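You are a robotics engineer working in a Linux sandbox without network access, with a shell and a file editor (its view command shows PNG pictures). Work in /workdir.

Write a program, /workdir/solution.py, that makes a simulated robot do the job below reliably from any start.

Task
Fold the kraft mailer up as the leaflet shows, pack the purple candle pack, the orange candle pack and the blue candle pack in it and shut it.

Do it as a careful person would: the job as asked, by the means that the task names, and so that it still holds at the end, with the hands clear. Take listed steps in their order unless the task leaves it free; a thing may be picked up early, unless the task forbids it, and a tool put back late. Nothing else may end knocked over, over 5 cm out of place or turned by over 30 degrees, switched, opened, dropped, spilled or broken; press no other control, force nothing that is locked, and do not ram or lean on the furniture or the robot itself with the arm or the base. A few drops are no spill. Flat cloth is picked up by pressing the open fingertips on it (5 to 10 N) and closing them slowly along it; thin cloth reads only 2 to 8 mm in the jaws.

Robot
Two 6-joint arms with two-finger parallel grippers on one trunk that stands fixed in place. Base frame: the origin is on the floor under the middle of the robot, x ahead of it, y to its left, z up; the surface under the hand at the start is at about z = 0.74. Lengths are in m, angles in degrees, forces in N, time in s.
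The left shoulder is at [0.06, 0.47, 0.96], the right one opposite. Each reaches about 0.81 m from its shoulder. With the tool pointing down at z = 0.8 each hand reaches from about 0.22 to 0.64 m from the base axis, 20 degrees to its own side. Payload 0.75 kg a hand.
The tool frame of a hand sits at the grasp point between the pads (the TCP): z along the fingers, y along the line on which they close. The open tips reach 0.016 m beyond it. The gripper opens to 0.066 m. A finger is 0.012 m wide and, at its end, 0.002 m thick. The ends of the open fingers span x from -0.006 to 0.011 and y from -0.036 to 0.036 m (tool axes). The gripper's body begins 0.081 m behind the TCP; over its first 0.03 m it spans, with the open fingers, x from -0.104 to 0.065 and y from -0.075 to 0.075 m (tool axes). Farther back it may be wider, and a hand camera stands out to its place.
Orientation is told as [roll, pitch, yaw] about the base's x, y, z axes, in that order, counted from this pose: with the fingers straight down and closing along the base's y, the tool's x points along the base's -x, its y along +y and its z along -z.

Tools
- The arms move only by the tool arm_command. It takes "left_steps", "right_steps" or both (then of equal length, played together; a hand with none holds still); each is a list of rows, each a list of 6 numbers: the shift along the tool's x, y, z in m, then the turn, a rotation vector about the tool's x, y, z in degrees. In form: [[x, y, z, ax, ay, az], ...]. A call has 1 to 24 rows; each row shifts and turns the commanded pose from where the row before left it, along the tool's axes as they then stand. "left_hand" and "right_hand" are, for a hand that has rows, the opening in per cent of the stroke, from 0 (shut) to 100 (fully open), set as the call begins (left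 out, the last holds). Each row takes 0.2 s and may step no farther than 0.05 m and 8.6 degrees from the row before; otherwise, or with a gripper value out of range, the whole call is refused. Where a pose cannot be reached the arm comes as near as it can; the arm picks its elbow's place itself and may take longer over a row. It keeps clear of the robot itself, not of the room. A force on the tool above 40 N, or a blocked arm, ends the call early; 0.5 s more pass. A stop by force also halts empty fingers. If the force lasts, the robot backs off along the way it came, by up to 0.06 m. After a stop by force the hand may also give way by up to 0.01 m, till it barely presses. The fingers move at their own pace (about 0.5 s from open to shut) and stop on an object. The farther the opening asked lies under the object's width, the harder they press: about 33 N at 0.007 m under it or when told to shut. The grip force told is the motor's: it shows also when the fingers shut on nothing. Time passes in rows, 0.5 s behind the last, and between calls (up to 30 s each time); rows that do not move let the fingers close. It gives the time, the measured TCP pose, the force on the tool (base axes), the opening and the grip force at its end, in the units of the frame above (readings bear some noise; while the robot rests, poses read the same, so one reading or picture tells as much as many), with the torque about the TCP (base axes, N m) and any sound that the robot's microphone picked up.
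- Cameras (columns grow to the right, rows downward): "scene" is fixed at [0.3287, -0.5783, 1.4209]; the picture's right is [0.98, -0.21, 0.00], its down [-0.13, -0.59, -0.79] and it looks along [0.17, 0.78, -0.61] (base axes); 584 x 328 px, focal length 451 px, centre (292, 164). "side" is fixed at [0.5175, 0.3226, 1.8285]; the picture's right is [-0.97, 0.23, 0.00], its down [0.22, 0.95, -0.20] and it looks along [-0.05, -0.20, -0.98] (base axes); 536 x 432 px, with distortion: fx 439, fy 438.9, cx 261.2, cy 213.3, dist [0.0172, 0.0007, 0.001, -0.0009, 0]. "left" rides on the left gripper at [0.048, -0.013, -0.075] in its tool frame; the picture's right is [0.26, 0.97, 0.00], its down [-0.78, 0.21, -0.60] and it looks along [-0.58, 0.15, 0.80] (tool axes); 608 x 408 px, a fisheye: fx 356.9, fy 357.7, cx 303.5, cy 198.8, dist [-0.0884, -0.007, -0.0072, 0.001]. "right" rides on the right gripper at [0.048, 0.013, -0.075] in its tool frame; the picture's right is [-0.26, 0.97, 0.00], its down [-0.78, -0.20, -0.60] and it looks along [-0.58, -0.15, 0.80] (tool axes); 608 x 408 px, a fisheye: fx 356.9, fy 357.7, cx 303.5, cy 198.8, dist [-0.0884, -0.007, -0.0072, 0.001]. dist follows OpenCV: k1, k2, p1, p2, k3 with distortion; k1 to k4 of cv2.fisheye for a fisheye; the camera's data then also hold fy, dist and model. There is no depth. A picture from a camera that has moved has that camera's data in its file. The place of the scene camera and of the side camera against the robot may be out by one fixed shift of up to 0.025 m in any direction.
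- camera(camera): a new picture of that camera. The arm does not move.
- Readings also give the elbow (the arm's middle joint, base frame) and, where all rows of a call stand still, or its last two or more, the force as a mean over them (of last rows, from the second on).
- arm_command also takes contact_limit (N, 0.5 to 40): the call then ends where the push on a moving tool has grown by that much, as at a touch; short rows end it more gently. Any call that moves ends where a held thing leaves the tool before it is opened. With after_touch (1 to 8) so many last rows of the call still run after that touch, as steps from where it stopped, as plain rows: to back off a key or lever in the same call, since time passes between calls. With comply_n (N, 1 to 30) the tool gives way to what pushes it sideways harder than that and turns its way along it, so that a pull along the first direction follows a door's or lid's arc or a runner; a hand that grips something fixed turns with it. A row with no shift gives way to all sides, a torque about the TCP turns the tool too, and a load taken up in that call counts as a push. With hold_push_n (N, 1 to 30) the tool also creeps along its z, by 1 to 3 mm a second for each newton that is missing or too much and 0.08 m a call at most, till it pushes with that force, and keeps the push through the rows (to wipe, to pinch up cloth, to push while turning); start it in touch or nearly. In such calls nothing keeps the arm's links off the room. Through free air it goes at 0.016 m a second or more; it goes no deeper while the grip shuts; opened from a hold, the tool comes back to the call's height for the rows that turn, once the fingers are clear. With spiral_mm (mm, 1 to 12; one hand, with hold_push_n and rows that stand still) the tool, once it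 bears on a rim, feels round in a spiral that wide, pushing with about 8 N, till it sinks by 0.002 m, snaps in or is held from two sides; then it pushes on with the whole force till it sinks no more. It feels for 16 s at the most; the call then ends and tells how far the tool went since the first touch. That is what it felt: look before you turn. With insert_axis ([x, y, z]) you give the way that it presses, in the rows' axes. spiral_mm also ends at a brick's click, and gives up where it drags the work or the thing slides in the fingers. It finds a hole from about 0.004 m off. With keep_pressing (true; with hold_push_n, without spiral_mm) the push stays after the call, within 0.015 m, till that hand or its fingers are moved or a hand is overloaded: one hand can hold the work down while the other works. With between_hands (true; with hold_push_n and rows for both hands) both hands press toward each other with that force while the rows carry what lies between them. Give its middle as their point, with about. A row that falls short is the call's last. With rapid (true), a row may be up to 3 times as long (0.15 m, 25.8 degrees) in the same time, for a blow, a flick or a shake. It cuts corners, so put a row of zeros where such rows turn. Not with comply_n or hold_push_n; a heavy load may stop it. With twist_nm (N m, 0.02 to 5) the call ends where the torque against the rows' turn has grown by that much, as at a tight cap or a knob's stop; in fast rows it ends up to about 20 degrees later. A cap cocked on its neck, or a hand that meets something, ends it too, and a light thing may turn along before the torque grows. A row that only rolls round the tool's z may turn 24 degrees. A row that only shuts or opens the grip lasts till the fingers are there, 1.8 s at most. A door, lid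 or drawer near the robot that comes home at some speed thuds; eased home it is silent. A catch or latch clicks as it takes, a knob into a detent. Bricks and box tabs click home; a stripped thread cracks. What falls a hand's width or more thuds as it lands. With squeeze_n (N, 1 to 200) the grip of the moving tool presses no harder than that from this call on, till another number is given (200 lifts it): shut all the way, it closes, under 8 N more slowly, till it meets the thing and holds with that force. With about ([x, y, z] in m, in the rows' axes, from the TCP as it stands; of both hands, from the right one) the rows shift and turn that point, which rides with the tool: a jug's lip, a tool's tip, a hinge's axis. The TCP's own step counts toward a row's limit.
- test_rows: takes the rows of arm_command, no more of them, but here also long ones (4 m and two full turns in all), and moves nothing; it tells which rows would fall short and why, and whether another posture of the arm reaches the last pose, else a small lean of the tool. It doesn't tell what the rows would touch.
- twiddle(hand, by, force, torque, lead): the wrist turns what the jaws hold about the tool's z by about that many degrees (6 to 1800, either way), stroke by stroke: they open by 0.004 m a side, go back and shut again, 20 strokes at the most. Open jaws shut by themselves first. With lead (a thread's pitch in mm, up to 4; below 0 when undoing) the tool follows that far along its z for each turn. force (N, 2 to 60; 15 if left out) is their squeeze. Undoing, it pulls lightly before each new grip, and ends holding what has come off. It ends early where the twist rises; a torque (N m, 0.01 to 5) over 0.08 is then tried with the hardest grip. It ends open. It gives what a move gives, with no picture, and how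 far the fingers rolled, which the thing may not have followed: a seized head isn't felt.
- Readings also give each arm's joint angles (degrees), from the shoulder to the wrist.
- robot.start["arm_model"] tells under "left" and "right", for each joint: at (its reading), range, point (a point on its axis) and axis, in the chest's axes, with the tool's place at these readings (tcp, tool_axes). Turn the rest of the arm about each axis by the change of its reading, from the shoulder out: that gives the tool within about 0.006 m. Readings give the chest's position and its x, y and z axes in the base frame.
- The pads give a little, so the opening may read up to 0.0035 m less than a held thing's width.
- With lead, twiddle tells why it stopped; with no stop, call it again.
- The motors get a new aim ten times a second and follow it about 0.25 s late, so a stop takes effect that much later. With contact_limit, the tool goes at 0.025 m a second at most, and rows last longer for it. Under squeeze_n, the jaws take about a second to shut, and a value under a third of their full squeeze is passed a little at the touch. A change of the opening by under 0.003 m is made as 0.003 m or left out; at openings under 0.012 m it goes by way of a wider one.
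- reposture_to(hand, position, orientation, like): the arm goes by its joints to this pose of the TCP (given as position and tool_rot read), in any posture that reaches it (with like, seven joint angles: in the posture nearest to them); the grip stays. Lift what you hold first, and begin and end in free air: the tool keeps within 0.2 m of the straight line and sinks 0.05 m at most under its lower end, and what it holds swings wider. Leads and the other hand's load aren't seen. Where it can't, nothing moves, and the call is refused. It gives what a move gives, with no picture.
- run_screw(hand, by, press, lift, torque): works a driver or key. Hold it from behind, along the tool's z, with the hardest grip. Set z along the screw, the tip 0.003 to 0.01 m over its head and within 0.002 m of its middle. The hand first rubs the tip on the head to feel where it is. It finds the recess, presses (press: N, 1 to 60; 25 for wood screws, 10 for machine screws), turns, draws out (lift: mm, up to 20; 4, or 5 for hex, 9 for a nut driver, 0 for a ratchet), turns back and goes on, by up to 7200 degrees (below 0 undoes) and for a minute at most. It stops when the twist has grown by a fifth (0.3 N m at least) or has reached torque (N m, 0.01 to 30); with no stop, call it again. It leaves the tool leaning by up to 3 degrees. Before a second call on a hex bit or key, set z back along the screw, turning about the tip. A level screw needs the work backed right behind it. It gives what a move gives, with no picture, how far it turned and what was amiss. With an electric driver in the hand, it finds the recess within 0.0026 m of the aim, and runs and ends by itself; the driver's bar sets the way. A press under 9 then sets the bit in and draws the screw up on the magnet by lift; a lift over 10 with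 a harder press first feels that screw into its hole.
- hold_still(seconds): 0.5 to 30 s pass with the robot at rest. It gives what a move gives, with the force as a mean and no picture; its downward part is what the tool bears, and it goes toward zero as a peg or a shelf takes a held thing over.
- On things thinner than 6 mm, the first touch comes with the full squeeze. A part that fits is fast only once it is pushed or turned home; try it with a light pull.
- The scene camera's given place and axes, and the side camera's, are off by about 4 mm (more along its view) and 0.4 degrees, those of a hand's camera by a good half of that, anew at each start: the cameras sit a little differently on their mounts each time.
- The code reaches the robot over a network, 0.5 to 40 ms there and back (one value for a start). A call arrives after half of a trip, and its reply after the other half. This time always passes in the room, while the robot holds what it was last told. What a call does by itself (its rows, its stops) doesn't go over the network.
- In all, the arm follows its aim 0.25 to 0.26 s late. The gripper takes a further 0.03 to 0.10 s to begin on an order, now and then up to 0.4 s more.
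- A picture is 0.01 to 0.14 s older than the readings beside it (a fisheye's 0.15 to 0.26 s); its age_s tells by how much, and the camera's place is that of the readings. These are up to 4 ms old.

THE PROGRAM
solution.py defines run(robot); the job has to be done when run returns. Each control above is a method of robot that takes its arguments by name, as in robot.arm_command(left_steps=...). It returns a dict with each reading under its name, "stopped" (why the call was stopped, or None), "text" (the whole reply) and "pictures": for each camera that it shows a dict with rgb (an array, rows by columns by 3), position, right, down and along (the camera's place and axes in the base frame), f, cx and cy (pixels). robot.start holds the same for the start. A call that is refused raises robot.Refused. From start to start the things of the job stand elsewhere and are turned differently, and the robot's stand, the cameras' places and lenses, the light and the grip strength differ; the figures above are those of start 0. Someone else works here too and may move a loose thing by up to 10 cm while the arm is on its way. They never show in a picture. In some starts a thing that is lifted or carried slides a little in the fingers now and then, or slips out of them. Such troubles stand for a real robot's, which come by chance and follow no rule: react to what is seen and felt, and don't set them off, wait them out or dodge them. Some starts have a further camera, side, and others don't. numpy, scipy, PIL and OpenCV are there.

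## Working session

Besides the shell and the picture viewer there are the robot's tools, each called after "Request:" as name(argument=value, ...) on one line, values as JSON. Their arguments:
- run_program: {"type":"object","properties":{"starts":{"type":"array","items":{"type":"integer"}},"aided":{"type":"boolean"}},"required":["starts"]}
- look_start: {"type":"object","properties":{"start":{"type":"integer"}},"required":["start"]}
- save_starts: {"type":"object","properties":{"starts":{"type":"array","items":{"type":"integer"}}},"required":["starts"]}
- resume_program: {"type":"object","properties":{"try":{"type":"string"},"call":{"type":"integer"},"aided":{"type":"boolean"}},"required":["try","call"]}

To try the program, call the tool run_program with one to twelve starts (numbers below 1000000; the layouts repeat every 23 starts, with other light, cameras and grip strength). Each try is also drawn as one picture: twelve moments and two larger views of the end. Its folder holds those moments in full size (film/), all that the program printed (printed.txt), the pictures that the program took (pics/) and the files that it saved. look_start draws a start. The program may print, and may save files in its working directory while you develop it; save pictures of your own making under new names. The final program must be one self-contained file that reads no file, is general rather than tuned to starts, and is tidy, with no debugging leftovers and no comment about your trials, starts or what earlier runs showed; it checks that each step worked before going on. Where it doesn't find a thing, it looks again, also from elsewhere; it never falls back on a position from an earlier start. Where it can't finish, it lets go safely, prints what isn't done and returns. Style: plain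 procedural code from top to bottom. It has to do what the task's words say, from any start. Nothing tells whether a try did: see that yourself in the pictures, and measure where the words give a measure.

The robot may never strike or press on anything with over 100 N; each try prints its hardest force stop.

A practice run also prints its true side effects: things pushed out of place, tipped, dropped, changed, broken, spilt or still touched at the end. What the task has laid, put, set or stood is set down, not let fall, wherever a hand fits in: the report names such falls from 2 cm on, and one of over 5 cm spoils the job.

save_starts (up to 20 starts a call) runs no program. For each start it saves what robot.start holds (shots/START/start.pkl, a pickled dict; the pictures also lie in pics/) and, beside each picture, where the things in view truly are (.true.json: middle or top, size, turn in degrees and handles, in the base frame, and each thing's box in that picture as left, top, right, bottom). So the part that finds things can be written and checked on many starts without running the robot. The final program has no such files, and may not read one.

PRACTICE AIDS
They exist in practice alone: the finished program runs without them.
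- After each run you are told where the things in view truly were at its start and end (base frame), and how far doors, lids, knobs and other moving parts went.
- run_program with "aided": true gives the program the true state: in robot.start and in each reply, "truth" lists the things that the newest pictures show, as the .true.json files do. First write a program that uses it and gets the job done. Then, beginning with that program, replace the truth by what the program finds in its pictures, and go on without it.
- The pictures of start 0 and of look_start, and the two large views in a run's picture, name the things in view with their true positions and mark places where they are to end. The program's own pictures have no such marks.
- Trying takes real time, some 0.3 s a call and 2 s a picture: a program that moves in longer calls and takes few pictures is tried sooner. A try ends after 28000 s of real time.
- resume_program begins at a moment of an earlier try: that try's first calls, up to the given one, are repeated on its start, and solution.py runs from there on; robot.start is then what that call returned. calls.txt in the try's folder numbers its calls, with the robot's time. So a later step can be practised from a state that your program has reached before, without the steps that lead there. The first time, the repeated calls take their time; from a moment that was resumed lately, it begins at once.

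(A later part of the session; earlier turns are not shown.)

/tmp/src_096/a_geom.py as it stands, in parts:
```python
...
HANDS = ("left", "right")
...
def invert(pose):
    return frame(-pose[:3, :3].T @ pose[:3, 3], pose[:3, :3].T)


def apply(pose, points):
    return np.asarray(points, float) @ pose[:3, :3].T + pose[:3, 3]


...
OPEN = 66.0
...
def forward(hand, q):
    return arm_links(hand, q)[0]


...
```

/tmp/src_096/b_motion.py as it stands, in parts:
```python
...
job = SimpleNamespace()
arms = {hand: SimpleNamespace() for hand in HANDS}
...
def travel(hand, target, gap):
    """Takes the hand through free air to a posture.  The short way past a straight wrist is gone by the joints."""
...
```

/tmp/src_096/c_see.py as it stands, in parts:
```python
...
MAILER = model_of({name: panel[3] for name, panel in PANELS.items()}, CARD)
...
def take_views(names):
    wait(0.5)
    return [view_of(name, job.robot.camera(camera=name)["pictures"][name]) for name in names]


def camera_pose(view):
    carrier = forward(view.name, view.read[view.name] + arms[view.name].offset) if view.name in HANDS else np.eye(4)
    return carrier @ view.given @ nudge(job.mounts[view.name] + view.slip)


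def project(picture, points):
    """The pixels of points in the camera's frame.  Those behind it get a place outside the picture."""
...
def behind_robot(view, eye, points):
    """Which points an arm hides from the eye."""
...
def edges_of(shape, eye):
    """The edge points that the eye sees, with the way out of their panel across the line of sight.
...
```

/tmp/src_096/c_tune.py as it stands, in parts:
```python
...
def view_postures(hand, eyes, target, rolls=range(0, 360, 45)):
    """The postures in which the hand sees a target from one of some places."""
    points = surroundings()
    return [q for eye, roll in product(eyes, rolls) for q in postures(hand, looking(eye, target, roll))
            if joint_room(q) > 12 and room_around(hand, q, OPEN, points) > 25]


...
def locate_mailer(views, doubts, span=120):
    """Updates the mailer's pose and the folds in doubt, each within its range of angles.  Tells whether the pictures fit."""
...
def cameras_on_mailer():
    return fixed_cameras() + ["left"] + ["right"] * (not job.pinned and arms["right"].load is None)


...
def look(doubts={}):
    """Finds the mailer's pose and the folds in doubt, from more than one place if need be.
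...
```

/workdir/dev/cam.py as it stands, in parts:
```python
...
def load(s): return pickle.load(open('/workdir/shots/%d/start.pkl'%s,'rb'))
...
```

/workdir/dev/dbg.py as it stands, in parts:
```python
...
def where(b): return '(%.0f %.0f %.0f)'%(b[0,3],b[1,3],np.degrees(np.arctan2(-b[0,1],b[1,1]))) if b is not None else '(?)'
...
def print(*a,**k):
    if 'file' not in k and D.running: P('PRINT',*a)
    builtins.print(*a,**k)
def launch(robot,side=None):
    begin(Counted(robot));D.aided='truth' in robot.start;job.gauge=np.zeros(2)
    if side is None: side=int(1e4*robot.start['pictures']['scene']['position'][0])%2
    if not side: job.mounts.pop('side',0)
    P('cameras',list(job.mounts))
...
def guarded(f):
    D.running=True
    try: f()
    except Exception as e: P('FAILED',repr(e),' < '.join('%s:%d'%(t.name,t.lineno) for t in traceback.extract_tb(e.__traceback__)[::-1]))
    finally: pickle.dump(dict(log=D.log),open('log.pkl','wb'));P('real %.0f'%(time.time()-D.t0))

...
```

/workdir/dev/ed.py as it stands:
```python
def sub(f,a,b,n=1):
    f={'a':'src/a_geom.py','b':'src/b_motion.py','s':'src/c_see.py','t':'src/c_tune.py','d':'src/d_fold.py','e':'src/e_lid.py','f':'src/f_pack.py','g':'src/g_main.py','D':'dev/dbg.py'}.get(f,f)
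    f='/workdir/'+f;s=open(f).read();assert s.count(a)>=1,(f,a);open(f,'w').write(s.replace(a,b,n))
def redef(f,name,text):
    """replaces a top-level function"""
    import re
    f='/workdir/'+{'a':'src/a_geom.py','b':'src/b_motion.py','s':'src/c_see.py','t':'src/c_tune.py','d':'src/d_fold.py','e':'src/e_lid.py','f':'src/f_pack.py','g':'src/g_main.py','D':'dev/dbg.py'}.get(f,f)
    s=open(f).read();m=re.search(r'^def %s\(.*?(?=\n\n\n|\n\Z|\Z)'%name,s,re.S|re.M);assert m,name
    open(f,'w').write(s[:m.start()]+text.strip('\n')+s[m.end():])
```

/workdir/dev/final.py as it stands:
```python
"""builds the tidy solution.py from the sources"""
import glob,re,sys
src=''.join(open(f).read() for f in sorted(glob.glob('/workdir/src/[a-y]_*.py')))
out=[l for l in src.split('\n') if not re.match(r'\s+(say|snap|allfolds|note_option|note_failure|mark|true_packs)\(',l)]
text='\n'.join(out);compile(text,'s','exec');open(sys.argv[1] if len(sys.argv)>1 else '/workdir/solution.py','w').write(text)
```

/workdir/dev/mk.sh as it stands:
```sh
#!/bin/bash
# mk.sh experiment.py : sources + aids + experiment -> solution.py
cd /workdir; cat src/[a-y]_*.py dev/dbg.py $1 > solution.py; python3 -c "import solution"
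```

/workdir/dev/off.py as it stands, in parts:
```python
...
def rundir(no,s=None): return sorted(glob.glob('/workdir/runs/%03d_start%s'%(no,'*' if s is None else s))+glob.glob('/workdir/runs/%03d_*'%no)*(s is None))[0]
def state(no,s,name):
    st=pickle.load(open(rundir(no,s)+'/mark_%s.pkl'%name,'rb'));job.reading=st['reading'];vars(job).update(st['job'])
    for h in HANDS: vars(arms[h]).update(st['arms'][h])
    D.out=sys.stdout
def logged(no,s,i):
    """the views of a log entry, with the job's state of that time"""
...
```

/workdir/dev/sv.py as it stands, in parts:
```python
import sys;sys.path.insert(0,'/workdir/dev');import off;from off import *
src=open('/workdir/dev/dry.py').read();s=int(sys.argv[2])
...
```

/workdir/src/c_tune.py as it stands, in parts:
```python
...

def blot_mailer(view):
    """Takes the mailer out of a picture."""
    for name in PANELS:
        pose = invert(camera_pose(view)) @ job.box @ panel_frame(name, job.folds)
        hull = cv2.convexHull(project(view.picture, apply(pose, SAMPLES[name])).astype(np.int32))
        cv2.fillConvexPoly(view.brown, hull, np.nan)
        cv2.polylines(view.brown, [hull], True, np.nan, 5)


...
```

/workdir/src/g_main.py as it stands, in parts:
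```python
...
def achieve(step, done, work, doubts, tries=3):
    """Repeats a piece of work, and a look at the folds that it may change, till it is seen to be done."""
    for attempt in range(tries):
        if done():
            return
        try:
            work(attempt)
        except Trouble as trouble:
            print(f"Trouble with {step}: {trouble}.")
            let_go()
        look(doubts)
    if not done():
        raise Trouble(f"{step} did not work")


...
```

```bash
cd /workdir && cat > /tmp/p.py <<'E'
import sys;sys.path.insert(0,'/workdir/dev')
from ed import *
sub('t','''def blot_mailer(view):''','''def sight_of(names, folds, view, q):
    """How well the camera of a view would see some panels if its arm had another posture."""
    view = SimpleNamespace(**{**vars(view), "read": {**view.read, view.name: q - arms[view.name].offset}})
    camera = camera_pose(view)
    edges = edges_of(SimpleNamespace(model=MAILER, pose=job.box, folds=folds), camera[:3, 3])
    pixels = project(view.picture, apply(invert(camera), edges.points))
    seen = ((pixels > 20) & (pixels < np.array(view.light.shape[::-1]) - 20)).all(1) & ~behind_robot(view, camera[:3, 3], edges.points)
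    return sum(np.sqrt((seen * np.where(edges.rim, 1, 0.5))[edges.owner == MAILER.names.index(name)].sum()) for name in names)


def look_again(doubts, expected):
    """Adds a picture from where the folds in doubt are best seen, whether they are as expected or as they seemed to be."""
    views = take_views(cameras_on_mailer())
    view = next(view for view in views if view.name == "left")
    eyes = job.box[:3, 3] + list(product((-50, 10, 60), (120, 220), (270,)))
    options = [q for q in view_postures("left", eyes, job.box[:3, 3] + 40 * Z) if np.abs(q - arms["left"].goal).max() > 10]
    for q in sorted(options, key=lambda q: -sum(sight_of(doubts, folds, view, q) for folds in (expected, job.folds)))[:5]:
        try:
            travel("left", q, OPEN)
        except Trouble:
            continue
        locate_mailer(views + take_views(["left"]), doubts)
        return


def blot_mailer(view):''')
sub('g','''        look(doubts)
    if not done():
        raise''','''        expected = dict(job.folds)
        look(doubts)
        if doubts and not done():
            look_again(doubts, expected)
    if not done():
        raise''')
E
python3 /tmp/p.py; cat > dev/e35.py <<'E'

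def run(robot):
    launch(robot,True);guarded(do_job)
E
dev/mk.sh dev/e35.py; cat dev/sv.py; ls runs/094_start33/mark_*
```

```text
import sys;sys.path.insert(0,'/workdir/dev');import off;from off import *
src=open('/workdir/dev/dry.py').read();s=int(sys.argv[2])
exec(src[src.index('class Dry'):src.index('_feel=')])
state(int(sys.argv[1]),s,sys.argv[3]);job.place=job.box;job.robot=Dry(s%23);off.still_there=lambda:True;D.aided=False;off.say=lambda *a:0;off.note_option=lambda *a:0
def S(f,*a):
    keep=off.choose;off.choose=survey
    try: f(*a)
    except Trouble: pass
    off.choose=keep
for e in sys.argv[4:]: exec(e)
runs/094_start33/mark_back.pkl
runs/094_start33/mark_calibrated.pkl
runs/094_start33/mark_ears.pkl
runs/094_start33/mark_ears2.pkl
runs/094_start33/mark_front.pkl
runs/094_start33/mark_packed.pkl
runs/094_start33/mark_placed.pkl
runs/094_start33/mark_placed2.pkl
runs/094_start33/mark_placed22.pkl
runs/094_start33/mark_side.pkl
runs/094_start33/mark_side2.pkl
runs/094_start33/mark_tuck.pkl
runs/094_start33/mark_turned.pkl
runs/094_start33/mark_turned2.pkl
runs/094_start33/mark_walls.pkl
runs/094_start33/mark_wing.pkl
runs/094_start33/mark_wing2.pkl
```

```bash
cd /workdir && export OMP_NUM_THREADS=1 && grep -n "LOOK.*Lbaea=\|MARK" runs/094_start33/out.txt | cut -c1-130; cat > /tmp/q.py <<'E'
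import sys;sys.path.insert(0,'/workdir/dev');import off;from off import *
state(94,33,'turned')
log=pickle.load(open(rundir(94,33)+'/log.pkl','rb'))['log']
for i,e in enumerate(log):
    if e.get('doubts') and 'left back ear' in e['doubts'] and np.linalg.det(e['box'])<0:
        views,e=logged(94,33,i);job.pinned=True
        v=[v for v in views if v.name=='left'][0]
        for h in HANDS: arms[h].goal=v.read[h]+arms[h].offset
        off.take_views=lambda names:[v for v in views if v.name in names]
        def tr(h,q,g): builtins.print('now',sight_of(e['doubts'],job.folds,v,arms['left'].goal),'best',sight_of(e['doubts'],job.folds,v,q),q,(forward(h,q)[:3,3]-job.box[:3,3]))
        off.travel=tr;t0=time.time();look_again(e['doubts'],dict(job.folds));builtins.print(time.time()-t0)
E
python3 /tmp/q.py
```

```text
5:#119 t225 MARK calibrated
38:#317 t469 MARK front
67:#387 t588 MARK back
78:#406 t631 [31] LOOK  (389 243 -93) d(1 -2 1) E(1 1 -1) 378 0.98 ba=91/90 li=0/1 Lbaea=-18 Rbaea=-20/-18 2s
104:#436 t691 MARK walls
116:#460 t731 [39] LOOK  (388 239 -94) d(-0 0 0) E(0 2 -1) 370 0.98 ba=74/74 li=1/1 Lbaea=95 2s
121:#478 t767 [42] LOOK  (388 237 -93) d(1 -1 1) E(1 -0 -1) 328 0.95 ba=88/88 li=2/1 Lbaea=94 1s
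129:#497 t795 MARK ears
150:#558 t885 MARK side
154:#585 t928 MARK turned
168:#613 t979 [58] LOOK  (389 165 85) d(1 -1 -0) E(0 1 1) 258 0.96 ba=88/89 li=2/0 Lbaea=97 2s
176:#634 t1012 MARK ears2
192:#681 t1085 MARK side2
205:#712 t1142 MARK wing
209:#739 t1190 MARK turned2
213:#761 t1222 MARK placed
258:#916 t1419 MARK placed2
280:#986 t1515 MARK packed
284:#1007 t1540 MARK placed22
300:#1049 t1608 MARK wing2
312:#1071 t1652 MARK tuck
now 8.582575694955839 best 16.74326804962996 [-19.8297 -22.1922 142.6813 -31.24    26.5218 135.6096] [-37.2414 147.0415 197.3414]
#0 t928 [0] LOOK  (389 165 85) d(1 -1 -0) E(-0 1 1) 384 0.94 ba=89/89 li=0/0 Lbaea=97 2s
3.9296071529388428
```

Request:
run_program(starts=[112,135,152,126], aided=true)

```text
start 112: the program ran to its end; ended at 1755 s after 1235 calls; force stops 0; side effects: none; picture: runs/097_start112/film.png
truly, at the start (base frame, m): kraft mailer middle [0.415, 0.248, 0.741], turned -70.0 degrees; candle pack middle [0.309, -0.093, 0.787], turned -97.0 degrees; kraft mailer inside top [0.419, 0.249, 0.743], turned -70.0 degrees; candle pack middle [0.373, -0.101, 0.787], turned -97.0 degrees; candle pack middle [0.436, -0.108, 0.787], turned -97.0 degrees; order rack middle [0.373, -0.101, 0.756], turned -97.0 degrees; kraft mailer front wall middle [0.334, 0.219, 0.741], turned to 0.0 degrees (shut 90.0, open 0.0); kraft mailer right front ear middle [0.377, 0.103, 0.741], turned to -0.0 degrees (shut 90.0, open 0.0); kraft mailer right outer wall middle [0.461, 0.12, 0.741], turned to -0.0 degrees (shut 90.0, open 0.0); kraft mailer left front ear middle [0.293, 0.335, 0.741], turned to -0.0 degrees (shut 90.0, open 0.0); kraft mailer right wall top middle [0.474, 0.086, 0.741], turned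 to 0.0 degrees (shut 90.0, open 0.0); kraft mailer right inner wall middle [0.486, 0.053, 0.741], turned to 0.0 degrees (shut 90.0, open 0.0); kraft mailer left outer wall middle [0.368, 0.376, 0.741], turned to -0.0 degrees (shut 90.0, open 0.0); kraft mailer back wall middle [0.496, 0.278, 0.741], turned to -0.0 degrees (shut 90.0, open 0.0); kraft mailer right back ear middle [0.537, 0.161, 0.741], turned to 0.0 degrees (shut 90.0, open 0.0); kraft mailer left wall top middle [0.356, 0.41, 0.741], turned to 0.0 degrees (shut 90.0, open 0.0)
truly, at the end (base frame, m): kraft mailer left wall top middle [0.41, 0.256, 0.807], turned to 90.1 degrees (shut 90.0, open 0.0); kraft mailer left lid wing middle [0.41, 0.245, 0.78], turned to 95.3 degrees (shut 90.0, open 0.0); kraft mailer right wall top middle [0.399, 0.055, 0.806], turned to 91.0 degrees (shut 90.0, open 0.0); kraft mailer left outer wall middle [0.41, 0.259, 0.774], turned to 89.6 degrees (shut 90.0, open 0.0); kraft mailer left inner wall middle [0.409, 0.252, 0.775], turned to 89.2 degrees (shut 90.0, open 0.0); kraft mailer lid middle [0.405, 0.155, 0.804], turned to 91.5 degrees (shut 90.0, open 0.0); kraft mailer right outer wall middle [0.399, 0.052, 0.774], turned to 89.6 degrees (shut 90.0, open 0.0); kraft mailer right lid wing middle [0.401, 0.065, 0.78], turned to 92.8 degrees (shut 90.0, open 0.0); kraft mailer right inner wall middle [0.399, 0.059, 0.774], turned to 88.3 degrees (shut 90.0, open 0.0); order rack middle [0.371, -0.101, 0.756], turned -97.0 degrees; kraft mailer front wall middle [0.35, 0.158, 0.774], turned to 89.4 degrees (shut 90.0, open 0.0); kraft mailer tuck flap middle [0.353, 0.158, 0.773], turned to 88.1 degrees (shut 90.0, open 0.0); kraft mailer back wall middle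 [0.458, 0.153, 0.774], turned to 91.0 degrees (shut 90.0, open 0.0); red t-shirt middle [0.67, -0.257, 0.767], its own corners (two of the hem, then the upper outer ends) [[0.644, -0.334, 0.745], [0.567, -0.179, 0.745], [0.696, -0.192, 0.745], [0.683, -0.278, 0.745]], the middle of its top edge [0.697, -0.19, 0.746], 19% lying open; plastic tray middle [0.65, -0.27, 0.758], turned -90.0 degrees
truly, parts that move: kraft mailer front wall turns from 90 (shut) to 0 (open) degrees: 0 at the start, -0.3 to 147.2 on the way, 89.4 at the end; kraft mailer right front ear turns from 90 (shut) to 0 (open) degrees: -0 at the start, -25.3 to 172 on the way, 89.5 at the end; kraft mailer right outer wall turns from 90 (shut) to 0 (open) degrees: -0 at the start, -3.3 to 90.7 on the way, 89.6 at the end; kraft mailer left front ear turns from 90 (shut) to 0 (open) degrees: -0 at the start, -27 to 172 on the way, 89.5 at the end; kraft mailer right wall top turns from 90 (shut) to 0 (open) degrees: 0 at the start, 0 to 98.4 on the way, 91 at the end; kraft mailer right inner wall turns from 90 (shut) to 0 (open) degrees: 0 at the start, 0 to 111.8 on the way, 88.3 at the end; kraft mailer left outer wall turns from 90 (shut) to 0 (open) degrees: -0 at the start, -0 to 90.6 on the way, 89.6 at the end; kraft mailer back wall turns from 90 (shut) to 0 (open) degrees: -0 at the start, -0 to 147.9 on the way, 91 at the end
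The mailer is folded, packed and shut.

start 135: the program ran to its end; ended at 1744 s after 1241 calls; force stops 0; side effects: none; picture: runs/097_start135/film.png
truly, at the start (base frame, m): kraft mailer middle [0.415, 0.248, 0.741], turned -70.0 degrees; candle pack middle [0.309, -0.093, 0.787], turned -97.0 degrees; kraft mailer inside top [0.419, 0.249, 0.743], turned -70.0 degrees; candle pack middle [0.373, -0.101, 0.787], turned -97.0 degrees; candle pack middle [0.436, -0.108, 0.787], turned -97.0 degrees; kraft mailer left outer wall middle [0.368, 0.376, 0.741], turned to -0.0 degrees (shut 90.0, open 0.0); kraft mailer left back ear middle [0.453, 0.393, 0.741], turned to 0.0 degrees (shut 90.0, open 0.0); kraft mailer back wall middle [0.496, 0.277, 0.741], turned to -0.0 degrees (shut 90.0, open 0.0); kraft mailer left wall top middle [0.356, 0.409, 0.741], turned to 0.0 degrees (shut 90.0, open 0.0); kraft mailer left front ear middle [0.293, 0.335, 0.741], turned to -0.0 degrees (shut 90.0, open 0.0); kraft mailer front wall middle [0.334, 0.218, 0.741], turned to 0.0 degrees (shut 90.0, open 0.0); kraft mailer left inner wall middle [0.344, 0.442, 0.741], turned to 0.0 degrees (shut 90.0, open 0.0); kraft mailer left lid wing middle [0.536, 0.415, 0.741], turned to 0.0 degrees (shut 90.0, open 0.0); order rack middle [0.373, -0.101, 0.756], turned -97.0 degrees; kraft mailer lid middle [0.576, 0.306, 0.741], turned to -0.0 degrees (shut 90.0, open 0.0); kraft mailer right back ear middle [0.537, 0.161, 0.741], turned to 0.0 degrees (shut 90.0, open 0.0)
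truly, at the end (base frame, m): kraft mailer left wall top middle [0.394, 0.267, 0.807], turned to 88.9 degrees (shut 90.0, open 0.0); kraft mailer left lid wing middle [0.396, 0.257, 0.78], turned to 94.8 degrees (shut 90.0, open 0.0); kraft mailer left outer wall middle [0.393, 0.27, 0.774], turned to 89.6 degrees (shut 90.0, open 0.0); kraft mailer left inner wall middle [0.394, 0.263, 0.775], turned to 90.5 degrees (shut 90.0, open 0.0); kraft mailer right wall top middle [0.413, 0.067, 0.806], turned to 90.9 degrees (shut 90.0, open 0.0); kraft mailer lid middle [0.404, 0.167, 0.804], turned to 91.5 degrees (shut 90.0, open 0.0); kraft mailer right outer wall middle [0.413, 0.064, 0.774], turned to 89.6 degrees (shut 90.0, open 0.0); kraft mailer right lid wing middle [0.414, 0.076, 0.78], turned to 90.6 degrees (shut 90.0, open 0.0); kraft mailer right inner wall middle [0.413, 0.071, 0.774], turned to 88.5 degrees (shut 90.0, open 0.0); order rack middle [0.371, -0.101, 0.756], turned -97.0 degrees; kraft mailer front wall middle [0.349, 0.162, 0.774], turned to 89.4 degrees (shut 90.0, open 0.0); kraft mailer tuck flap middle [0.352, 0.162, 0.773], turned to 88.1 degrees (shut 90.0, open 0.0); kraft mailer back wall middle [0.457, 0.172, 0.774], turned to 91.0 degrees (shut 90.0, open 0.0); red t-shirt middle [0.67, -0.257, 0.767], its own corners (two of the hem, then the upper outer ends) [[0.644, -0.334, 0.745], [0.567, -0.18, 0.745], [0.695, -0.193, 0.745], [0.683, -0.278, 0.745]], the middle of its top edge [0.697, -0.19, 0.746], 19% lying open; plastic tray middle [0.65, -0.27, 0.758], turned -90.0 degrees
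truly, parts that move: kraft mailer left outer wall turns from 90 (shut) to 0 (open) degrees: -0 at the start, -0 to 90.6 on the way, 89.6 at the end; kraft mailer left back ear turns from 90 (shut) to 0 (open) degrees: 0 at the start, -27.8 to 163 on the way, 89.5 at the end; kraft mailer back wall turns from 90 (shut) to 0 (open) degrees: -0 at the start, -0 to 144.7 on the way, 91 at the end; kraft mailer left wall top turns from 90 (shut) to 0 (open) degrees: 0 at the start, 0 to 97.8 on the way, 88.9 at the end; kraft mailer left front ear turns from 90 (shut) to 0 (open) degrees: -0 at the start, -27.8 to 172 on the way, 89.5 at the end; kraft mailer front wall turns from 90 (shut) to 0 (open) degrees: 0 at the start, 0 to 147.8 on the way, 89.4 at the end; kraft mailer left inner wall turns from 90 (shut) to 0 (open) degrees: 0 at the start, 0 to 111.4 on the way, 90.5 at the end; kraft mailer left lid wing turns from 90 (shut) to 0 (open) degrees: 0 at the start, -17.3 to 165.8 on the way, 94.8 at the end
The mailer is folded, packed and shut.

start 152: the program ran to its end; ended at 1701 s after 1242 calls; force stops 0; side effects: none; picture: runs/097_start152/film.png
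truly, at the start (base frame, m): kraft mailer middle [0.46, 0.298, 0.741], turned -55.0 degrees; candle pack middle [0.396, -0.132, 0.787], turned -30.0 degrees; kraft mailer inside top [0.463, 0.301, 0.743], turned -55.0 degrees; candle pack middle [0.429, -0.077, 0.787], turned -30.0 degrees; candle pack middle [0.461, -0.021, 0.787], turned -30.0 degrees; kraft mailer left back ear middle [0.46, 0.449, 0.741], turned to 0.0 degrees (shut 90.0, open 0.0); kraft mailer left outer wall middle [0.383, 0.41, 0.741], turned to -0.0 degrees (shut 90.0, open 0.0); kraft mailer back wall middle [0.531, 0.348, 0.741], turned to -0.0 degrees (shut 90.0, open 0.0); order rack middle [0.429, -0.077, 0.756], turned -30.0 degrees; kraft mailer left wall top middle [0.362, 0.44, 0.741], turned to 0.0 degrees (shut 90.0, open 0.0); kraft mailer left lid wing middle [0.535, 0.491, 0.741], turned to 0.0 degrees (shut 90.0, open 0.0); kraft mailer left front ear middle [0.319, 0.352, 0.741], turned to -0.0 degrees (shut 90.0, open 0.0); kraft mailer left inner wall middle [0.342, 0.469, 0.741], turned to 0.0 degrees (shut 90.0, open 0.0); kraft mailer front wall middle [0.389, 0.249, 0.741], turned to 0.0 degrees (shut 90.0, open 0.0); kraft mailer lid middle [0.601, 0.396, 0.741], turned to -0.0 degrees (shut 90.0, open 0.0); kraft mailer right back ear middle [0.6, 0.245, 0.741], turned to 0.0 degrees (shut 90.0, open 0.0)
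truly, at the end (base frame, m): kraft mailer left wall top middle [0.409, 0.265, 0.807], turned to 86.2 degrees (shut 90.0, open 0.0); kraft mailer left lid wing middle [0.41, 0.254, 0.78], turned to 95.5 degrees (shut 90.0, open 0.0); kraft mailer right wall top middle [0.396, 0.065, 0.806], turned to 92.4 degrees (shut 90.0, open 0.0); kraft mailer left outer wall middle [0.409, 0.268, 0.774], turned to 89.6 degrees (shut 90.0, open 0.0); kraft mailer left inner wall middle [0.409, 0.261, 0.775], turned to 93.1 degrees (shut 90.0, open 0.0); kraft mailer lid middle [0.403, 0.165, 0.804], turned to 91.5 degrees (shut 90.0, open 0.0); kraft mailer right outer wall middle [0.395, 0.062, 0.774], turned to 89.6 degrees (shut 90.0, open 0.0); kraft mailer right lid wing middle [0.398, 0.075, 0.78], turned to 95.4 degrees (shut 90.0, open 0.0); kraft mailer right inner wall middle [0.396, 0.069, 0.774], turned to 87.0 degrees (shut 90.0, open 0.0); order rack middle [0.432, -0.077, 0.756], turned -32.0 degrees; kraft mailer front wall middle [0.348, 0.169, 0.774], turned to 89.4 degrees (shut 90.0, open 0.0); kraft mailer tuck flap middle [0.351, 0.168, 0.773], turned to 88.1 degrees (shut 90.0, open 0.0); kraft mailer back wall middle [0.456, 0.161, 0.774], turned to 91.0 degrees (shut 90.0, open 0.0); red t-shirt middle [0.72, -0.207, 0.767], its own corners (two of the hem, then the upper outer ends) [[0.694, -0.284, 0.745], [0.617, -0.129, 0.745], [0.745, -0.142, 0.745], [0.733, -0.228, 0.745]], the middle of its top edge [0.747, -0.14, 0.746], 19% lying open; plastic tray middle [0.7, -0.22, 0.758], turned -90.0 degrees
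truly, parts that move: kraft mailer left back ear turns from 90 (shut) to 0 (open) degrees: 0 at the start, -34.8 to 162.3 on the way, 89.5 at the end; kraft mailer left outer wall turns from 90 (shut) to 0 (open) degrees: -0 at the start, -0 to 90.7 on the way, 89.6 at the end; kraft mailer back wall turns from 90 (shut) to 0 (open) degrees: -0 at the start, -0 to 149.9 on the way, 91 at the end; kraft mailer left wall top turns from 90 (shut) to 0 (open) degrees: 0 at the start, 0 to 98.1 on the way, 86.2 at the end; kraft mailer left lid wing turns from 90 (shut) to 0 (open) degrees: 0 at the start, -17.5 to 166 on the way, 95.5 at the end; kraft mailer left front ear turns from 90 (shut) to 0 (open) degrees: -0 at the start, -23.1 to 172 on the way, 89.5 at the end; kraft mailer left inner wall turns from 90 (shut) to 0 (open) degrees: 0 at the start, 0 to 110.6 on the way, 93.1 at the end; kraft mailer front wall turns from 90 (shut) to 0 (open) degrees: 0 at the start, 0 to 145.9 on the way, 89.4 at the end
The mailer is folded, packed and shut.

start 126: the program ran to its end; ended at 1731 s after 1211 calls; force stops 0; side effects: none; picture: runs/097_start126/film.png
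truly, at the start (base frame, m): kraft mailer middle [0.357, 0.204, 0.741], turned -61.0 degrees; candle pack middle [0.306, -0.162, 0.787], turned -94.0 degrees; kraft mailer inside top [0.361, 0.206, 0.743], turned -61.0 degrees; candle pack middle [0.37, -0.167, 0.787], turned -94.0 degrees; candle pack middle [0.434, -0.172, 0.787], turned -94.0 degrees; kraft mailer right outer wall middle [0.424, 0.086, 0.741], turned to -0.0 degrees (shut 90.0, open 0.0); kraft mailer front wall middle [0.282, 0.162, 0.741], turned to 0.0 degrees (shut 90.0, open 0.0); kraft mailer back wall middle [0.433, 0.247, 0.741], turned to -0.0 degrees (shut 90.0, open 0.0); kraft mailer right front ear middle [0.344, 0.054, 0.741], turned to -0.0 degrees (shut 90.0, open 0.0); kraft mailer right back ear middle [0.492, 0.138, 0.741], turned to 0.0 degrees (shut 90.0, open 0.0); kraft mailer right wall top middle [0.442, 0.054, 0.741], turned to 0.0 degrees (shut 90.0, open 0.0); kraft mailer right inner wall middle [0.459, 0.024, 0.741], turned to 0.0 degrees (shut 90.0, open 0.0); kraft mailer lid middle [0.506, 0.288, 0.741], turned to -0.0 degrees (shut 90.0, open 0.0); kraft mailer left outer wall middle [0.29, 0.322, 0.741], turned to -0.0 degrees (shut 90.0, open 0.0); kraft mailer right lid wing middle [0.564, 0.187, 0.741], turned to 0.0 degrees (shut 90.0, open 0.0); kraft mailer left front ear middle [0.222, 0.27, 0.741], turned to -0.0 degrees (shut 90.0, open 0.0)
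truly, at the end (base frame, m): kraft mailer left wall top middle [0.39, 0.262, 0.807], turned to 86.7 degrees (shut 90.0, open 0.0); kraft mailer left lid wing middle [0.391, 0.252, 0.78], turned to 94.9 degrees (shut 90.0, open 0.0); kraft mailer right wall top middle [0.39, 0.061, 0.807], turned to 89.5 degrees (shut 90.0, open 0.0); kraft mailer left outer wall middle [0.39, 0.265, 0.774], turned to 89.6 degrees (shut 90.0, open 0.0); kraft mailer left inner wall middle [0.39, 0.258, 0.775], turned to 92.6 degrees (shut 90.0, open 0.0); kraft mailer lid middle [0.39, 0.162, 0.804], turned to 91.5 degrees (shut 90.0, open 0.0); kraft mailer right outer wall middle [0.39, 0.058, 0.774], turned to 89.6 degrees (shut 90.0, open 0.0); kraft mailer right lid wing middle [0.391, 0.072, 0.78], turned to 95.1 degrees (shut 90.0, open 0.0); kraft mailer right inner wall middle [0.39, 0.065, 0.775], turned to 89.9 degrees (shut 90.0, open 0.0); kraft mailer front wall middle [0.335, 0.162, 0.774], turned to 89.4 degrees (shut 90.0, open 0.0); kraft mailer tuck flap middle [0.338, 0.162, 0.773], turned to 88.1 degrees (shut 90.0, open 0.0); kraft mailer back wall middle [0.443, 0.162, 0.774], turned to 91.0 degrees (shut 90.0, open 0.0); order rack middle [0.368, -0.167, 0.756], turned -94.0 degrees
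truly, parts that move: kraft mailer right outer wall turns from 90 (shut) to 0 (open) degrees: -0 at the start, -1 to 90.6 on the way, 89.6 at the end; kraft mailer front wall turns from 90 (shut) to 0 (open) degrees: 0 at the start, -0.2 to 146.4 on the way, 89.4 at the end; kraft mailer back wall turns from 90 (shut) to 0 (open) degrees: -0 at the start, -0.1 to 149.6 on the way, 91 at the end; kraft mailer right front ear turns from 90 (shut) to 0 (open) degrees: -0 at the start, -23.2 to 172 on the way, 89.5 at the end; kraft mailer right back ear turns from 90 (shut) to 0 (open) degrees: 0 at the start, -33.4 to 172 on the way, 89.5 at the end; kraft mailer right wall top turns from 90 (shut) to 0 (open) degrees: 0 at the start, -0.2 to 99.1 on the way, 89.5 at the end; kraft mailer right inner wall turns from 90 (shut) to 0 (open) degrees: 0 at the start, 0 to 113.8 on the way, 89.9 at the end; kraft mailer lid turns from 90 (shut) to 0 (open) degrees: -0 at the start, -2.6 to 91.5 on the way, 91.5 at the end
The mailer is folded, packed and shut.
```

```bash
cd /workdir && python3 - <<'E'
import re
for s in (112,135,152,126):
    L=open('runs/097_start%d/out.txt'%s).read().split('\n');print('==',s)
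    for i in range(1,len(L)):
        if 'LOOK' in L[i] and 'LOOK' in L[i-1]: print(L[i-1][:150]);print('   ',L[i][:150])
    if s==112: print(*[l[:140] for l in L if 'Lbaea=' in l and 'LOOK' in l],sep='\n')
E
```

```text
== 112
#655 t968 [58] LOOK  (385 168 84) d(1 -1 -0) E(2 -1 -1) 402 0.88 ba=89/89 li=0/1 Lbaea=0/102 3s
    #666 t985 [59] LOOK  (385 168 84) d(-0 0 -0) E(2 -0 -1) 532 0.90 ba=87/89 Lbaea=99/102 3s
#431 t612 [31] LOOK  (393 241 -93) d(-0 -3 1) E(1 -0 1) 494 0.96 ba=88/87 li=-1/-1 Lbaea=-13 Rbaea=-13/-12 2s
#490 t712 [39] LOOK  (395 238 -94) d(1 1 0) E(2 -0 1) 555 0.95 ba=72/72 li=-1/-0 Lbaea=96 2s
#510 t749 [42] LOOK  (394 238 -94) d(0 -1 0) E(1 -1 1) 457 0.95 ba=88/88 li=2/2 Lbaea=95 2s
#655 t968 [58] LOOK  (385 168 84) d(1 -1 -0) E(2 -1 -1) 402 0.88 ba=89/89 li=0/1 Lbaea=0/102 3s
#666 t985 [59] LOOK  (385 168 84) d(-0 0 -0) E(2 -0 -1) 532 0.90 ba=87/89 Lbaea=99/102 3s
== 135
== 152
== 126
```

```bash
cd /workdir && python3 dev/final.py && python3 -c "import solution" && cp solution.py /tmp/solution_098.py && rm -rf /tmp/src_098 && cp -r src /tmp/src_098 && diff /tmp/solution_096.py solution.py | head -60
```

```text
1088a1089,1113
> def sight_of(names, folds, view, q):
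>     """How well the camera of a view would see some panels if its arm had another posture."""
>     view = SimpleNamespace(**{**vars(view), "read": {**view.read, view.name: q - arms[view.name].offset}})
>     camera = camera_pose(view)
>     edges = edges_of(SimpleNamespace(model=MAILER, pose=job.box, folds=folds), camera[:3, 3])
>     pixels = project(view.picture, apply(invert(camera), edges.points))
>     seen = ((pixels > 20) & (pixels < np.array(view.light.shape[::-1]) - 20)).all(1) & ~behind_robot(view, camera[:3, 3], edges.points)
>     return sum(np.sqrt((seen * np.where(edges.rim, 1, 0.5))[edges.owner == MAILER.names.index(name)].sum()) for name in names)
> 
> 
> def look_again(doubts, expected):
>     """Adds a picture from where the folds in doubt are best seen, whether they are as expected or as they seemed to be."""
>     views = take_views(cameras_on_mailer())
>     view = next(view for view in views if view.name == "left")
>     eyes = job.box[:3, 3] + list(product((-50, 10, 60), (120, 220), (270,)))
>     options = [q for q in view_postures("left", eyes, job.box[:3, 3] + 40 * Z) if np.abs(q - arms["left"].goal).max() > 10]
>     for q in sorted(options, key=lambda q: -sum(sight_of(doubts, folds, view, q) for folds in (expected, job.folds)))[:5]:
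>         try:
>             travel("left", q, OPEN)
>         except Trouble:
>             continue
>         locate_mailer(views + take_views(["left"]), doubts)
>         return
> 
> 
1931a1957
>         expected = dict(job.folds)
1932a1959,1960
>         if doubts and not done():
>             look_again(doubts, expected)
```

Request:
run_program(starts=[300,302,304,306,308,310,312,314,316,318,320,322])

```text
start 300: the program ran to its end; ended at 1707 s after 1188 calls; force stops 0; side effects: none; picture: runs/098_start300/film.png
truly, at the start (base frame, m): kraft mailer middle [0.422, 0.154, 0.741], turned -55.0 degrees; candle pack middle [0.39, -0.156, 0.787], turned 174.0 degrees; kraft mailer inside top [0.425, 0.157, 0.743], turned -55.0 degrees; candle pack middle [0.383, -0.22, 0.787], turned 174.0 degrees; candle pack middle [0.377, -0.284, 0.787], turned 174.0 degrees; kraft mailer front wall middle [0.351, 0.105, 0.741], turned to 0.0 degrees (shut 90.0, open 0.0); kraft mailer left front ear middle [0.281, 0.207, 0.741], turned to -0.0 degrees (shut 90.0, open 0.0); kraft mailer right front ear middle [0.423, 0.004, 0.741], turned to -0.0 degrees (shut 90.0, open 0.0); kraft mailer left outer wall middle [0.344, 0.266, 0.741], turned to -0.0 degrees (shut 90.0, open 0.0); kraft mailer right outer wall middle [0.5, 0.043, 0.741], turned to -0.0 degrees (shut 90.0, open 0.0); kraft mailer left wall top middle [0.323, 0.295, 0.741], turned to 0.0 degrees (shut 90.0, open 0.0); kraft mailer back wall middle [0.493, 0.204, 0.741], turned to -0.0 degrees (shut 90.0, open 0.0); order rack middle [0.383, -0.22, 0.756], turned 174.0 degrees; kraft mailer left back ear middle [0.42, 0.305, 0.741], turned to 0.0 degrees (shut 90.0, open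 0.0); kraft mailer right wall top middle [0.52, 0.014, 0.741], turned to 0.0 degrees (shut 90.0, open 0.0); kraft mailer left inner wall middle [0.303, 0.324, 0.741], turned to 0.0 degrees (shut 90.0, open 0.0)
truly, at the end (base frame, m): kraft mailer middle [0.401, 0.16, 0.741], turned -87.0 degrees; kraft mailer left wall top middle [0.395, 0.26, 0.807], turned to 86.8 degrees (shut 90.0, open 0.0); kraft mailer left lid wing middle [0.397, 0.25, 0.78], turned to 94.7 degrees (shut 90.0, open 0.0); kraft mailer left outer wall middle [0.395, 0.264, 0.774], turned to 89.6 degrees (shut 90.0, open 0.0); kraft mailer left inner wall middle [0.396, 0.256, 0.775], turned to 92.6 degrees (shut 90.0, open 0.0); kraft mailer right wall top middle [0.407, 0.06, 0.806], turned to 92.6 degrees (shut 90.0, open 0.0); kraft mailer lid middle [0.402, 0.16, 0.804], turned to 91.5 degrees (shut 90.0, open 0.0); kraft mailer right outer wall middle [0.407, 0.057, 0.774], turned to 89.6 degrees (shut 90.0, open 0.0); kraft mailer right lid wing middle [0.408, 0.071, 0.78], turned to 94.9 degrees (shut 90.0, open 0.0); kraft mailer right inner wall middle [0.407, 0.064, 0.774], turned to 86.8 degrees (shut 90.0, open 0.0); kraft mailer front wall middle [0.347, 0.157, 0.774], turned to 89.4 degrees (shut 90.0, open 0.0); kraft mailer tuck flap middle [0.35, 0.157, 0.773], turned to 88.1 degrees (shut 90.0, open 0.0); kraft mailer back wall middle [0.455, 0.163, 0.774], turned to 91.0 degrees (shut 90.0, open 0.0); order rack middle [0.383, -0.222, 0.756], turned 174.0 degrees
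truly, parts that move: kraft mailer front wall turns from 90 (shut) to 0 (open) degrees: 0 at the start, 0 to 147.4 on the way, 89.4 at the end; kraft mailer left front ear turns from 90 (shut) to 0 (open) degrees: -0 at the start, -27.2 to 172 on the way, 89.5 at the end; kraft mailer right front ear turns from 90 (shut) to 0 (open) degrees: -0 at the start, -26.2 to 172 on the way, 89.5 at the end; kraft mailer left outer wall turns from 90 (shut) to 0 (open) degrees: -0 at the start, -0 to 90.4 on the way, 89.6 at the end; kraft mailer right outer wall turns from 90 (shut) to 0 (open) degrees: -0 at the start, -4.2 to 90.6 on the way, 89.6 at the end; kraft mailer left wall top turns from 90 (shut) to 0 (open) degrees: 0 at the start, 0 to 98.3 on the way, 86.8 at the end; kraft mailer back wall turns from 90 (shut) to 0 (open) degrees: -0 at the start, -0 to 151.7 on the way, 91 at the end; kraft mailer left back ear turns from 90 (shut) to 0 (open) degrees: 0 at the start, -41.5 to 161.8 on the way, 89.5 at the end
The mailer is folded, packed and shut.

start 302: the program ran to its end; ended at 1669 s after 1158 calls; force stops 0; side effects: none; picture: runs/098_start302/film.png
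truly, at the start (base frame, m): kraft mailer middle [0.362, 0.038, 0.741], turned -51.0 degrees; candle pack middle [0.321, -0.263, 0.787], turned -179.0 degrees; kraft mailer inside top [0.365, 0.041, 0.743], turned -51.0 degrees; candle pack middle [0.322, -0.327, 0.787], turned -179.0 degrees; candle pack middle [0.324, -0.391, 0.787], turned -179.0 degrees; kraft mailer front wall middle [0.295, -0.016, 0.741], turned to 0.0 degrees (shut 90.0, open 0.0); kraft mailer right front ear middle [0.374, -0.112, 0.741], turned to -0.0 degrees (shut 90.0, open 0.0); kraft mailer right outer wall middle [0.448, -0.067, 0.741], turned to -0.0 degrees (shut 90.0, open 0.0); kraft mailer back wall middle [0.43, 0.093, 0.741], turned to -0.0 degrees (shut 90.0, open 0.0); kraft mailer right wall top middle [0.471, -0.095, 0.741], turned to 0.0 degrees (shut 90.0, open 0.0); kraft mailer left front ear middle [0.218, 0.08, 0.741], turned to -0.0 degrees (shut 90.0, open 0.0); kraft mailer right back ear middle [0.507, -0.004, 0.741], turned to 0.0 degrees (shut 90.0, open 0.0); kraft mailer left outer wall middle [0.277, 0.144, 0.741], turned to -0.0 degrees (shut 90.0, open 0.0); kraft mailer left back ear middle [0.35, 0.188, 0.741], turned to 0.0 degrees (shut 90.0, open 0.0); kraft mailer right inner wall middle [0.493, -0.123, 0.741], turned to 0.0 degrees (shut 90.0, open 0.0); kraft mailer left wall top middle [0.254, 0.171, 0.741], turned to -0.0 degrees (shut 90.0, open 0.0)
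truly, at the end (base frame, m): kraft mailer middle [0.398, 0.159, 0.741], turned -92.0 degrees; kraft mailer left wall top middle [0.402, 0.259, 0.807], turned to 86.2 degrees (shut 90.0, open 0.0); kraft mailer right wall top middle [0.395, 0.059, 0.806], turned to 90.5 degrees (shut 90.0, open 0.0); kraft mailer left lid wing middle [0.403, 0.249, 0.78], turned to 95.5 degrees (shut 90.0, open 0.0); kraft mailer left outer wall middle [0.402, 0.263, 0.774], turned to 89.6 degrees (shut 90.0, open 0.0); kraft mailer left inner wall middle [0.402, 0.255, 0.775], turned to 93.1 degrees (shut 90.0, open 0.0); kraft mailer lid middle [0.399, 0.159, 0.804], turned to 91.5 degrees (shut 90.0, open 0.0); kraft mailer right outer wall middle [0.395, 0.056, 0.774], turned to 89.6 degrees (shut 90.0, open 0.0); kraft mailer right lid wing middle [0.397, 0.069, 0.78], turned to 95.3 degrees (shut 90.0, open 0.0); kraft mailer right inner wall middle [0.395, 0.063, 0.774], turned to 88.9 degrees (shut 90.0, open 0.0); kraft mailer front wall middle [0.344, 0.161, 0.774], turned to 89.3 degrees (shut 90.0, open 0.0); kraft mailer tuck flap middle [0.347, 0.161, 0.773], turned to 88.1 degrees (shut 90.0, open 0.0); kraft mailer back wall middle [0.452, 0.157, 0.774], turned to 91.1 degrees (shut 90.0, open 0.0); order rack middle [0.322, -0.331, 0.756], turned -179.0 degrees
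truly, parts that move: kraft mailer front wall turns from 90 (shut) to 0 (open) degrees: 0 at the start, 0 to 147.4 on the way, 89.3 at the end; kraft mailer right front ear turns from 90 (shut) to 0 (open) degrees: -0 at the start, -26.2 to 172 on the way, 89.5 at the end; kraft mailer right outer wall turns from 90 (shut) to 0 (open) degrees: -0 at the start, -0.1 to 90.7 on the way, 89.6 at the end; kraft mailer back wall turns from 90 (shut) to 0 (open) degrees: -0 at the start, -0 to 151.3 on the way, 91.1 at the end; kraft mailer right wall top turns from 90 (shut) to 0 (open) degrees: 0 at the start, -0.3 to 98.9 on the way, 90.5 at the end; kraft mailer left front ear turns from 90 (shut) to 0 (open) degrees: -0 at the start, -27.8 to 172 on the way, 89.5 at the end; kraft mailer right back ear turns from 90 (shut) to 0 (open) degrees: 0 at the start, -40.2 to 172 on the way, 89.5 at the end; kraft mailer left outer wall turns from 90 (shut) to 0 (open) degrees: -0 at the start, -0 to 90.6 on the way, 89.6 at the end
The mailer is folded, packed and shut.

start 304: the program ran to its end; ended at 1746 s after 1218 calls; force stops 0; side effects: none; picture: runs/098_start304/film.png
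truly, at the start (base frame, m): kraft mailer middle [0.409, 0.261, 0.741], turned -60.0 degrees; candle pack middle [0.294, -0.068, 0.787], turned -105.0 degrees; kraft mailer inside top [0.413, 0.263, 0.743], turned -60.0 degrees; candle pack middle [0.356, -0.086, 0.787], turned -105.0 degrees; candle pack middle [0.418, -0.103, 0.787], turned -105.0 degrees; order rack middle [0.356, -0.086, 0.756], turned -105.0 degrees; kraft mailer right front ear middle [0.398, 0.111, 0.741], turned to -0.0 degrees (shut 90.0, open 0.0); kraft mailer left back ear middle [0.42, 0.411, 0.741], turned to 0.0 degrees (shut 90.0, open 0.0); kraft mailer back wall middle [0.484, 0.304, 0.741], turned to -0.0 degrees (shut 90.0, open 0.0); kraft mailer left outer wall middle [0.341, 0.378, 0.741], turned to -0.0 degrees (shut 90.0, open 0.0); kraft mailer left lid wing middle [0.499, 0.447, 0.741], turned to 0.0 degrees (shut 90.0, open 0.0); kraft mailer lid middle [0.557, 0.347, 0.741], turned to -0.0 degrees (shut 90.0, open 0.0); kraft mailer left wall top middle [0.323, 0.409, 0.741], turned to 0.0 degrees (shut 90.0, open 0.0); kraft mailer right inner wall middle [0.514, 0.082, 0.741], turned to 0.0 degrees (shut 90.0, open 0.0); kraft mailer right wall top middle [0.496, 0.112, 0.741], turned to 0.0 degrees (shut 90.0, open 0.0); kraft mailer left inner wall middle [0.305, 0.44, 0.741], turned to 0.0 degrees (shut 90.0, open 0.0)
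truly, at the end (base frame, m): kraft mailer left wall top middle [0.402, 0.258, 0.806], turned to 91.0 degrees (shut 90.0, open 0.0); kraft mailer right wall top middle [0.391, 0.058, 0.806], turned to 92.9 degrees (shut 90.0, open 0.0); kraft mailer left lid wing middle [0.403, 0.248, 0.78], turned to 94.8 degrees (shut 90.0, open 0.0); kraft mailer left outer wall middle [0.402, 0.261, 0.774], turned to 89.6 degrees (shut 90.0, open 0.0); kraft mailer left inner wall middle [0.401, 0.254, 0.774], turned to 88.4 degrees (shut 90.0, open 0.0); kraft mailer lid middle [0.397, 0.158, 0.804], turned to 91.5 degrees (shut 90.0, open 0.0); kraft mailer right outer wall middle [0.391, 0.054, 0.774], turned to 89.6 degrees (shut 90.0, open 0.0); kraft mailer right lid wing middle [0.393, 0.068, 0.78], turned to 95.0 degrees (shut 90.0, open 0.0); kraft mailer right inner wall middle [0.391, 0.062, 0.774], turned to 86.5 degrees (shut 90.0, open 0.0); order rack middle [0.355, -0.085, 0.756], turned -105.0 degrees; kraft mailer front wall middle [0.342, 0.161, 0.774], turned to 89.3 degrees (shut 90.0, open 0.0); kraft mailer tuck flap middle [0.345, 0.16, 0.773], turned to 88.1 degrees (shut 90.0, open 0.0); kraft mailer back wall middle [0.45, 0.155, 0.774], turned to 91.1 degrees (shut 90.0, open 0.0); red t-shirt middle [0.67, -0.257, 0.767], its own corners (two of the hem, then the upper outer ends) [[0.644, -0.334, 0.745], [0.567, -0.18, 0.745], [0.695, -0.193, 0.745], [0.683, -0.278, 0.745]], the middle of its top edge [0.697, -0.19, 0.746], 19% lying open; plastic tray middle [0.65, -0.27, 0.758], turned -90.0 degrees
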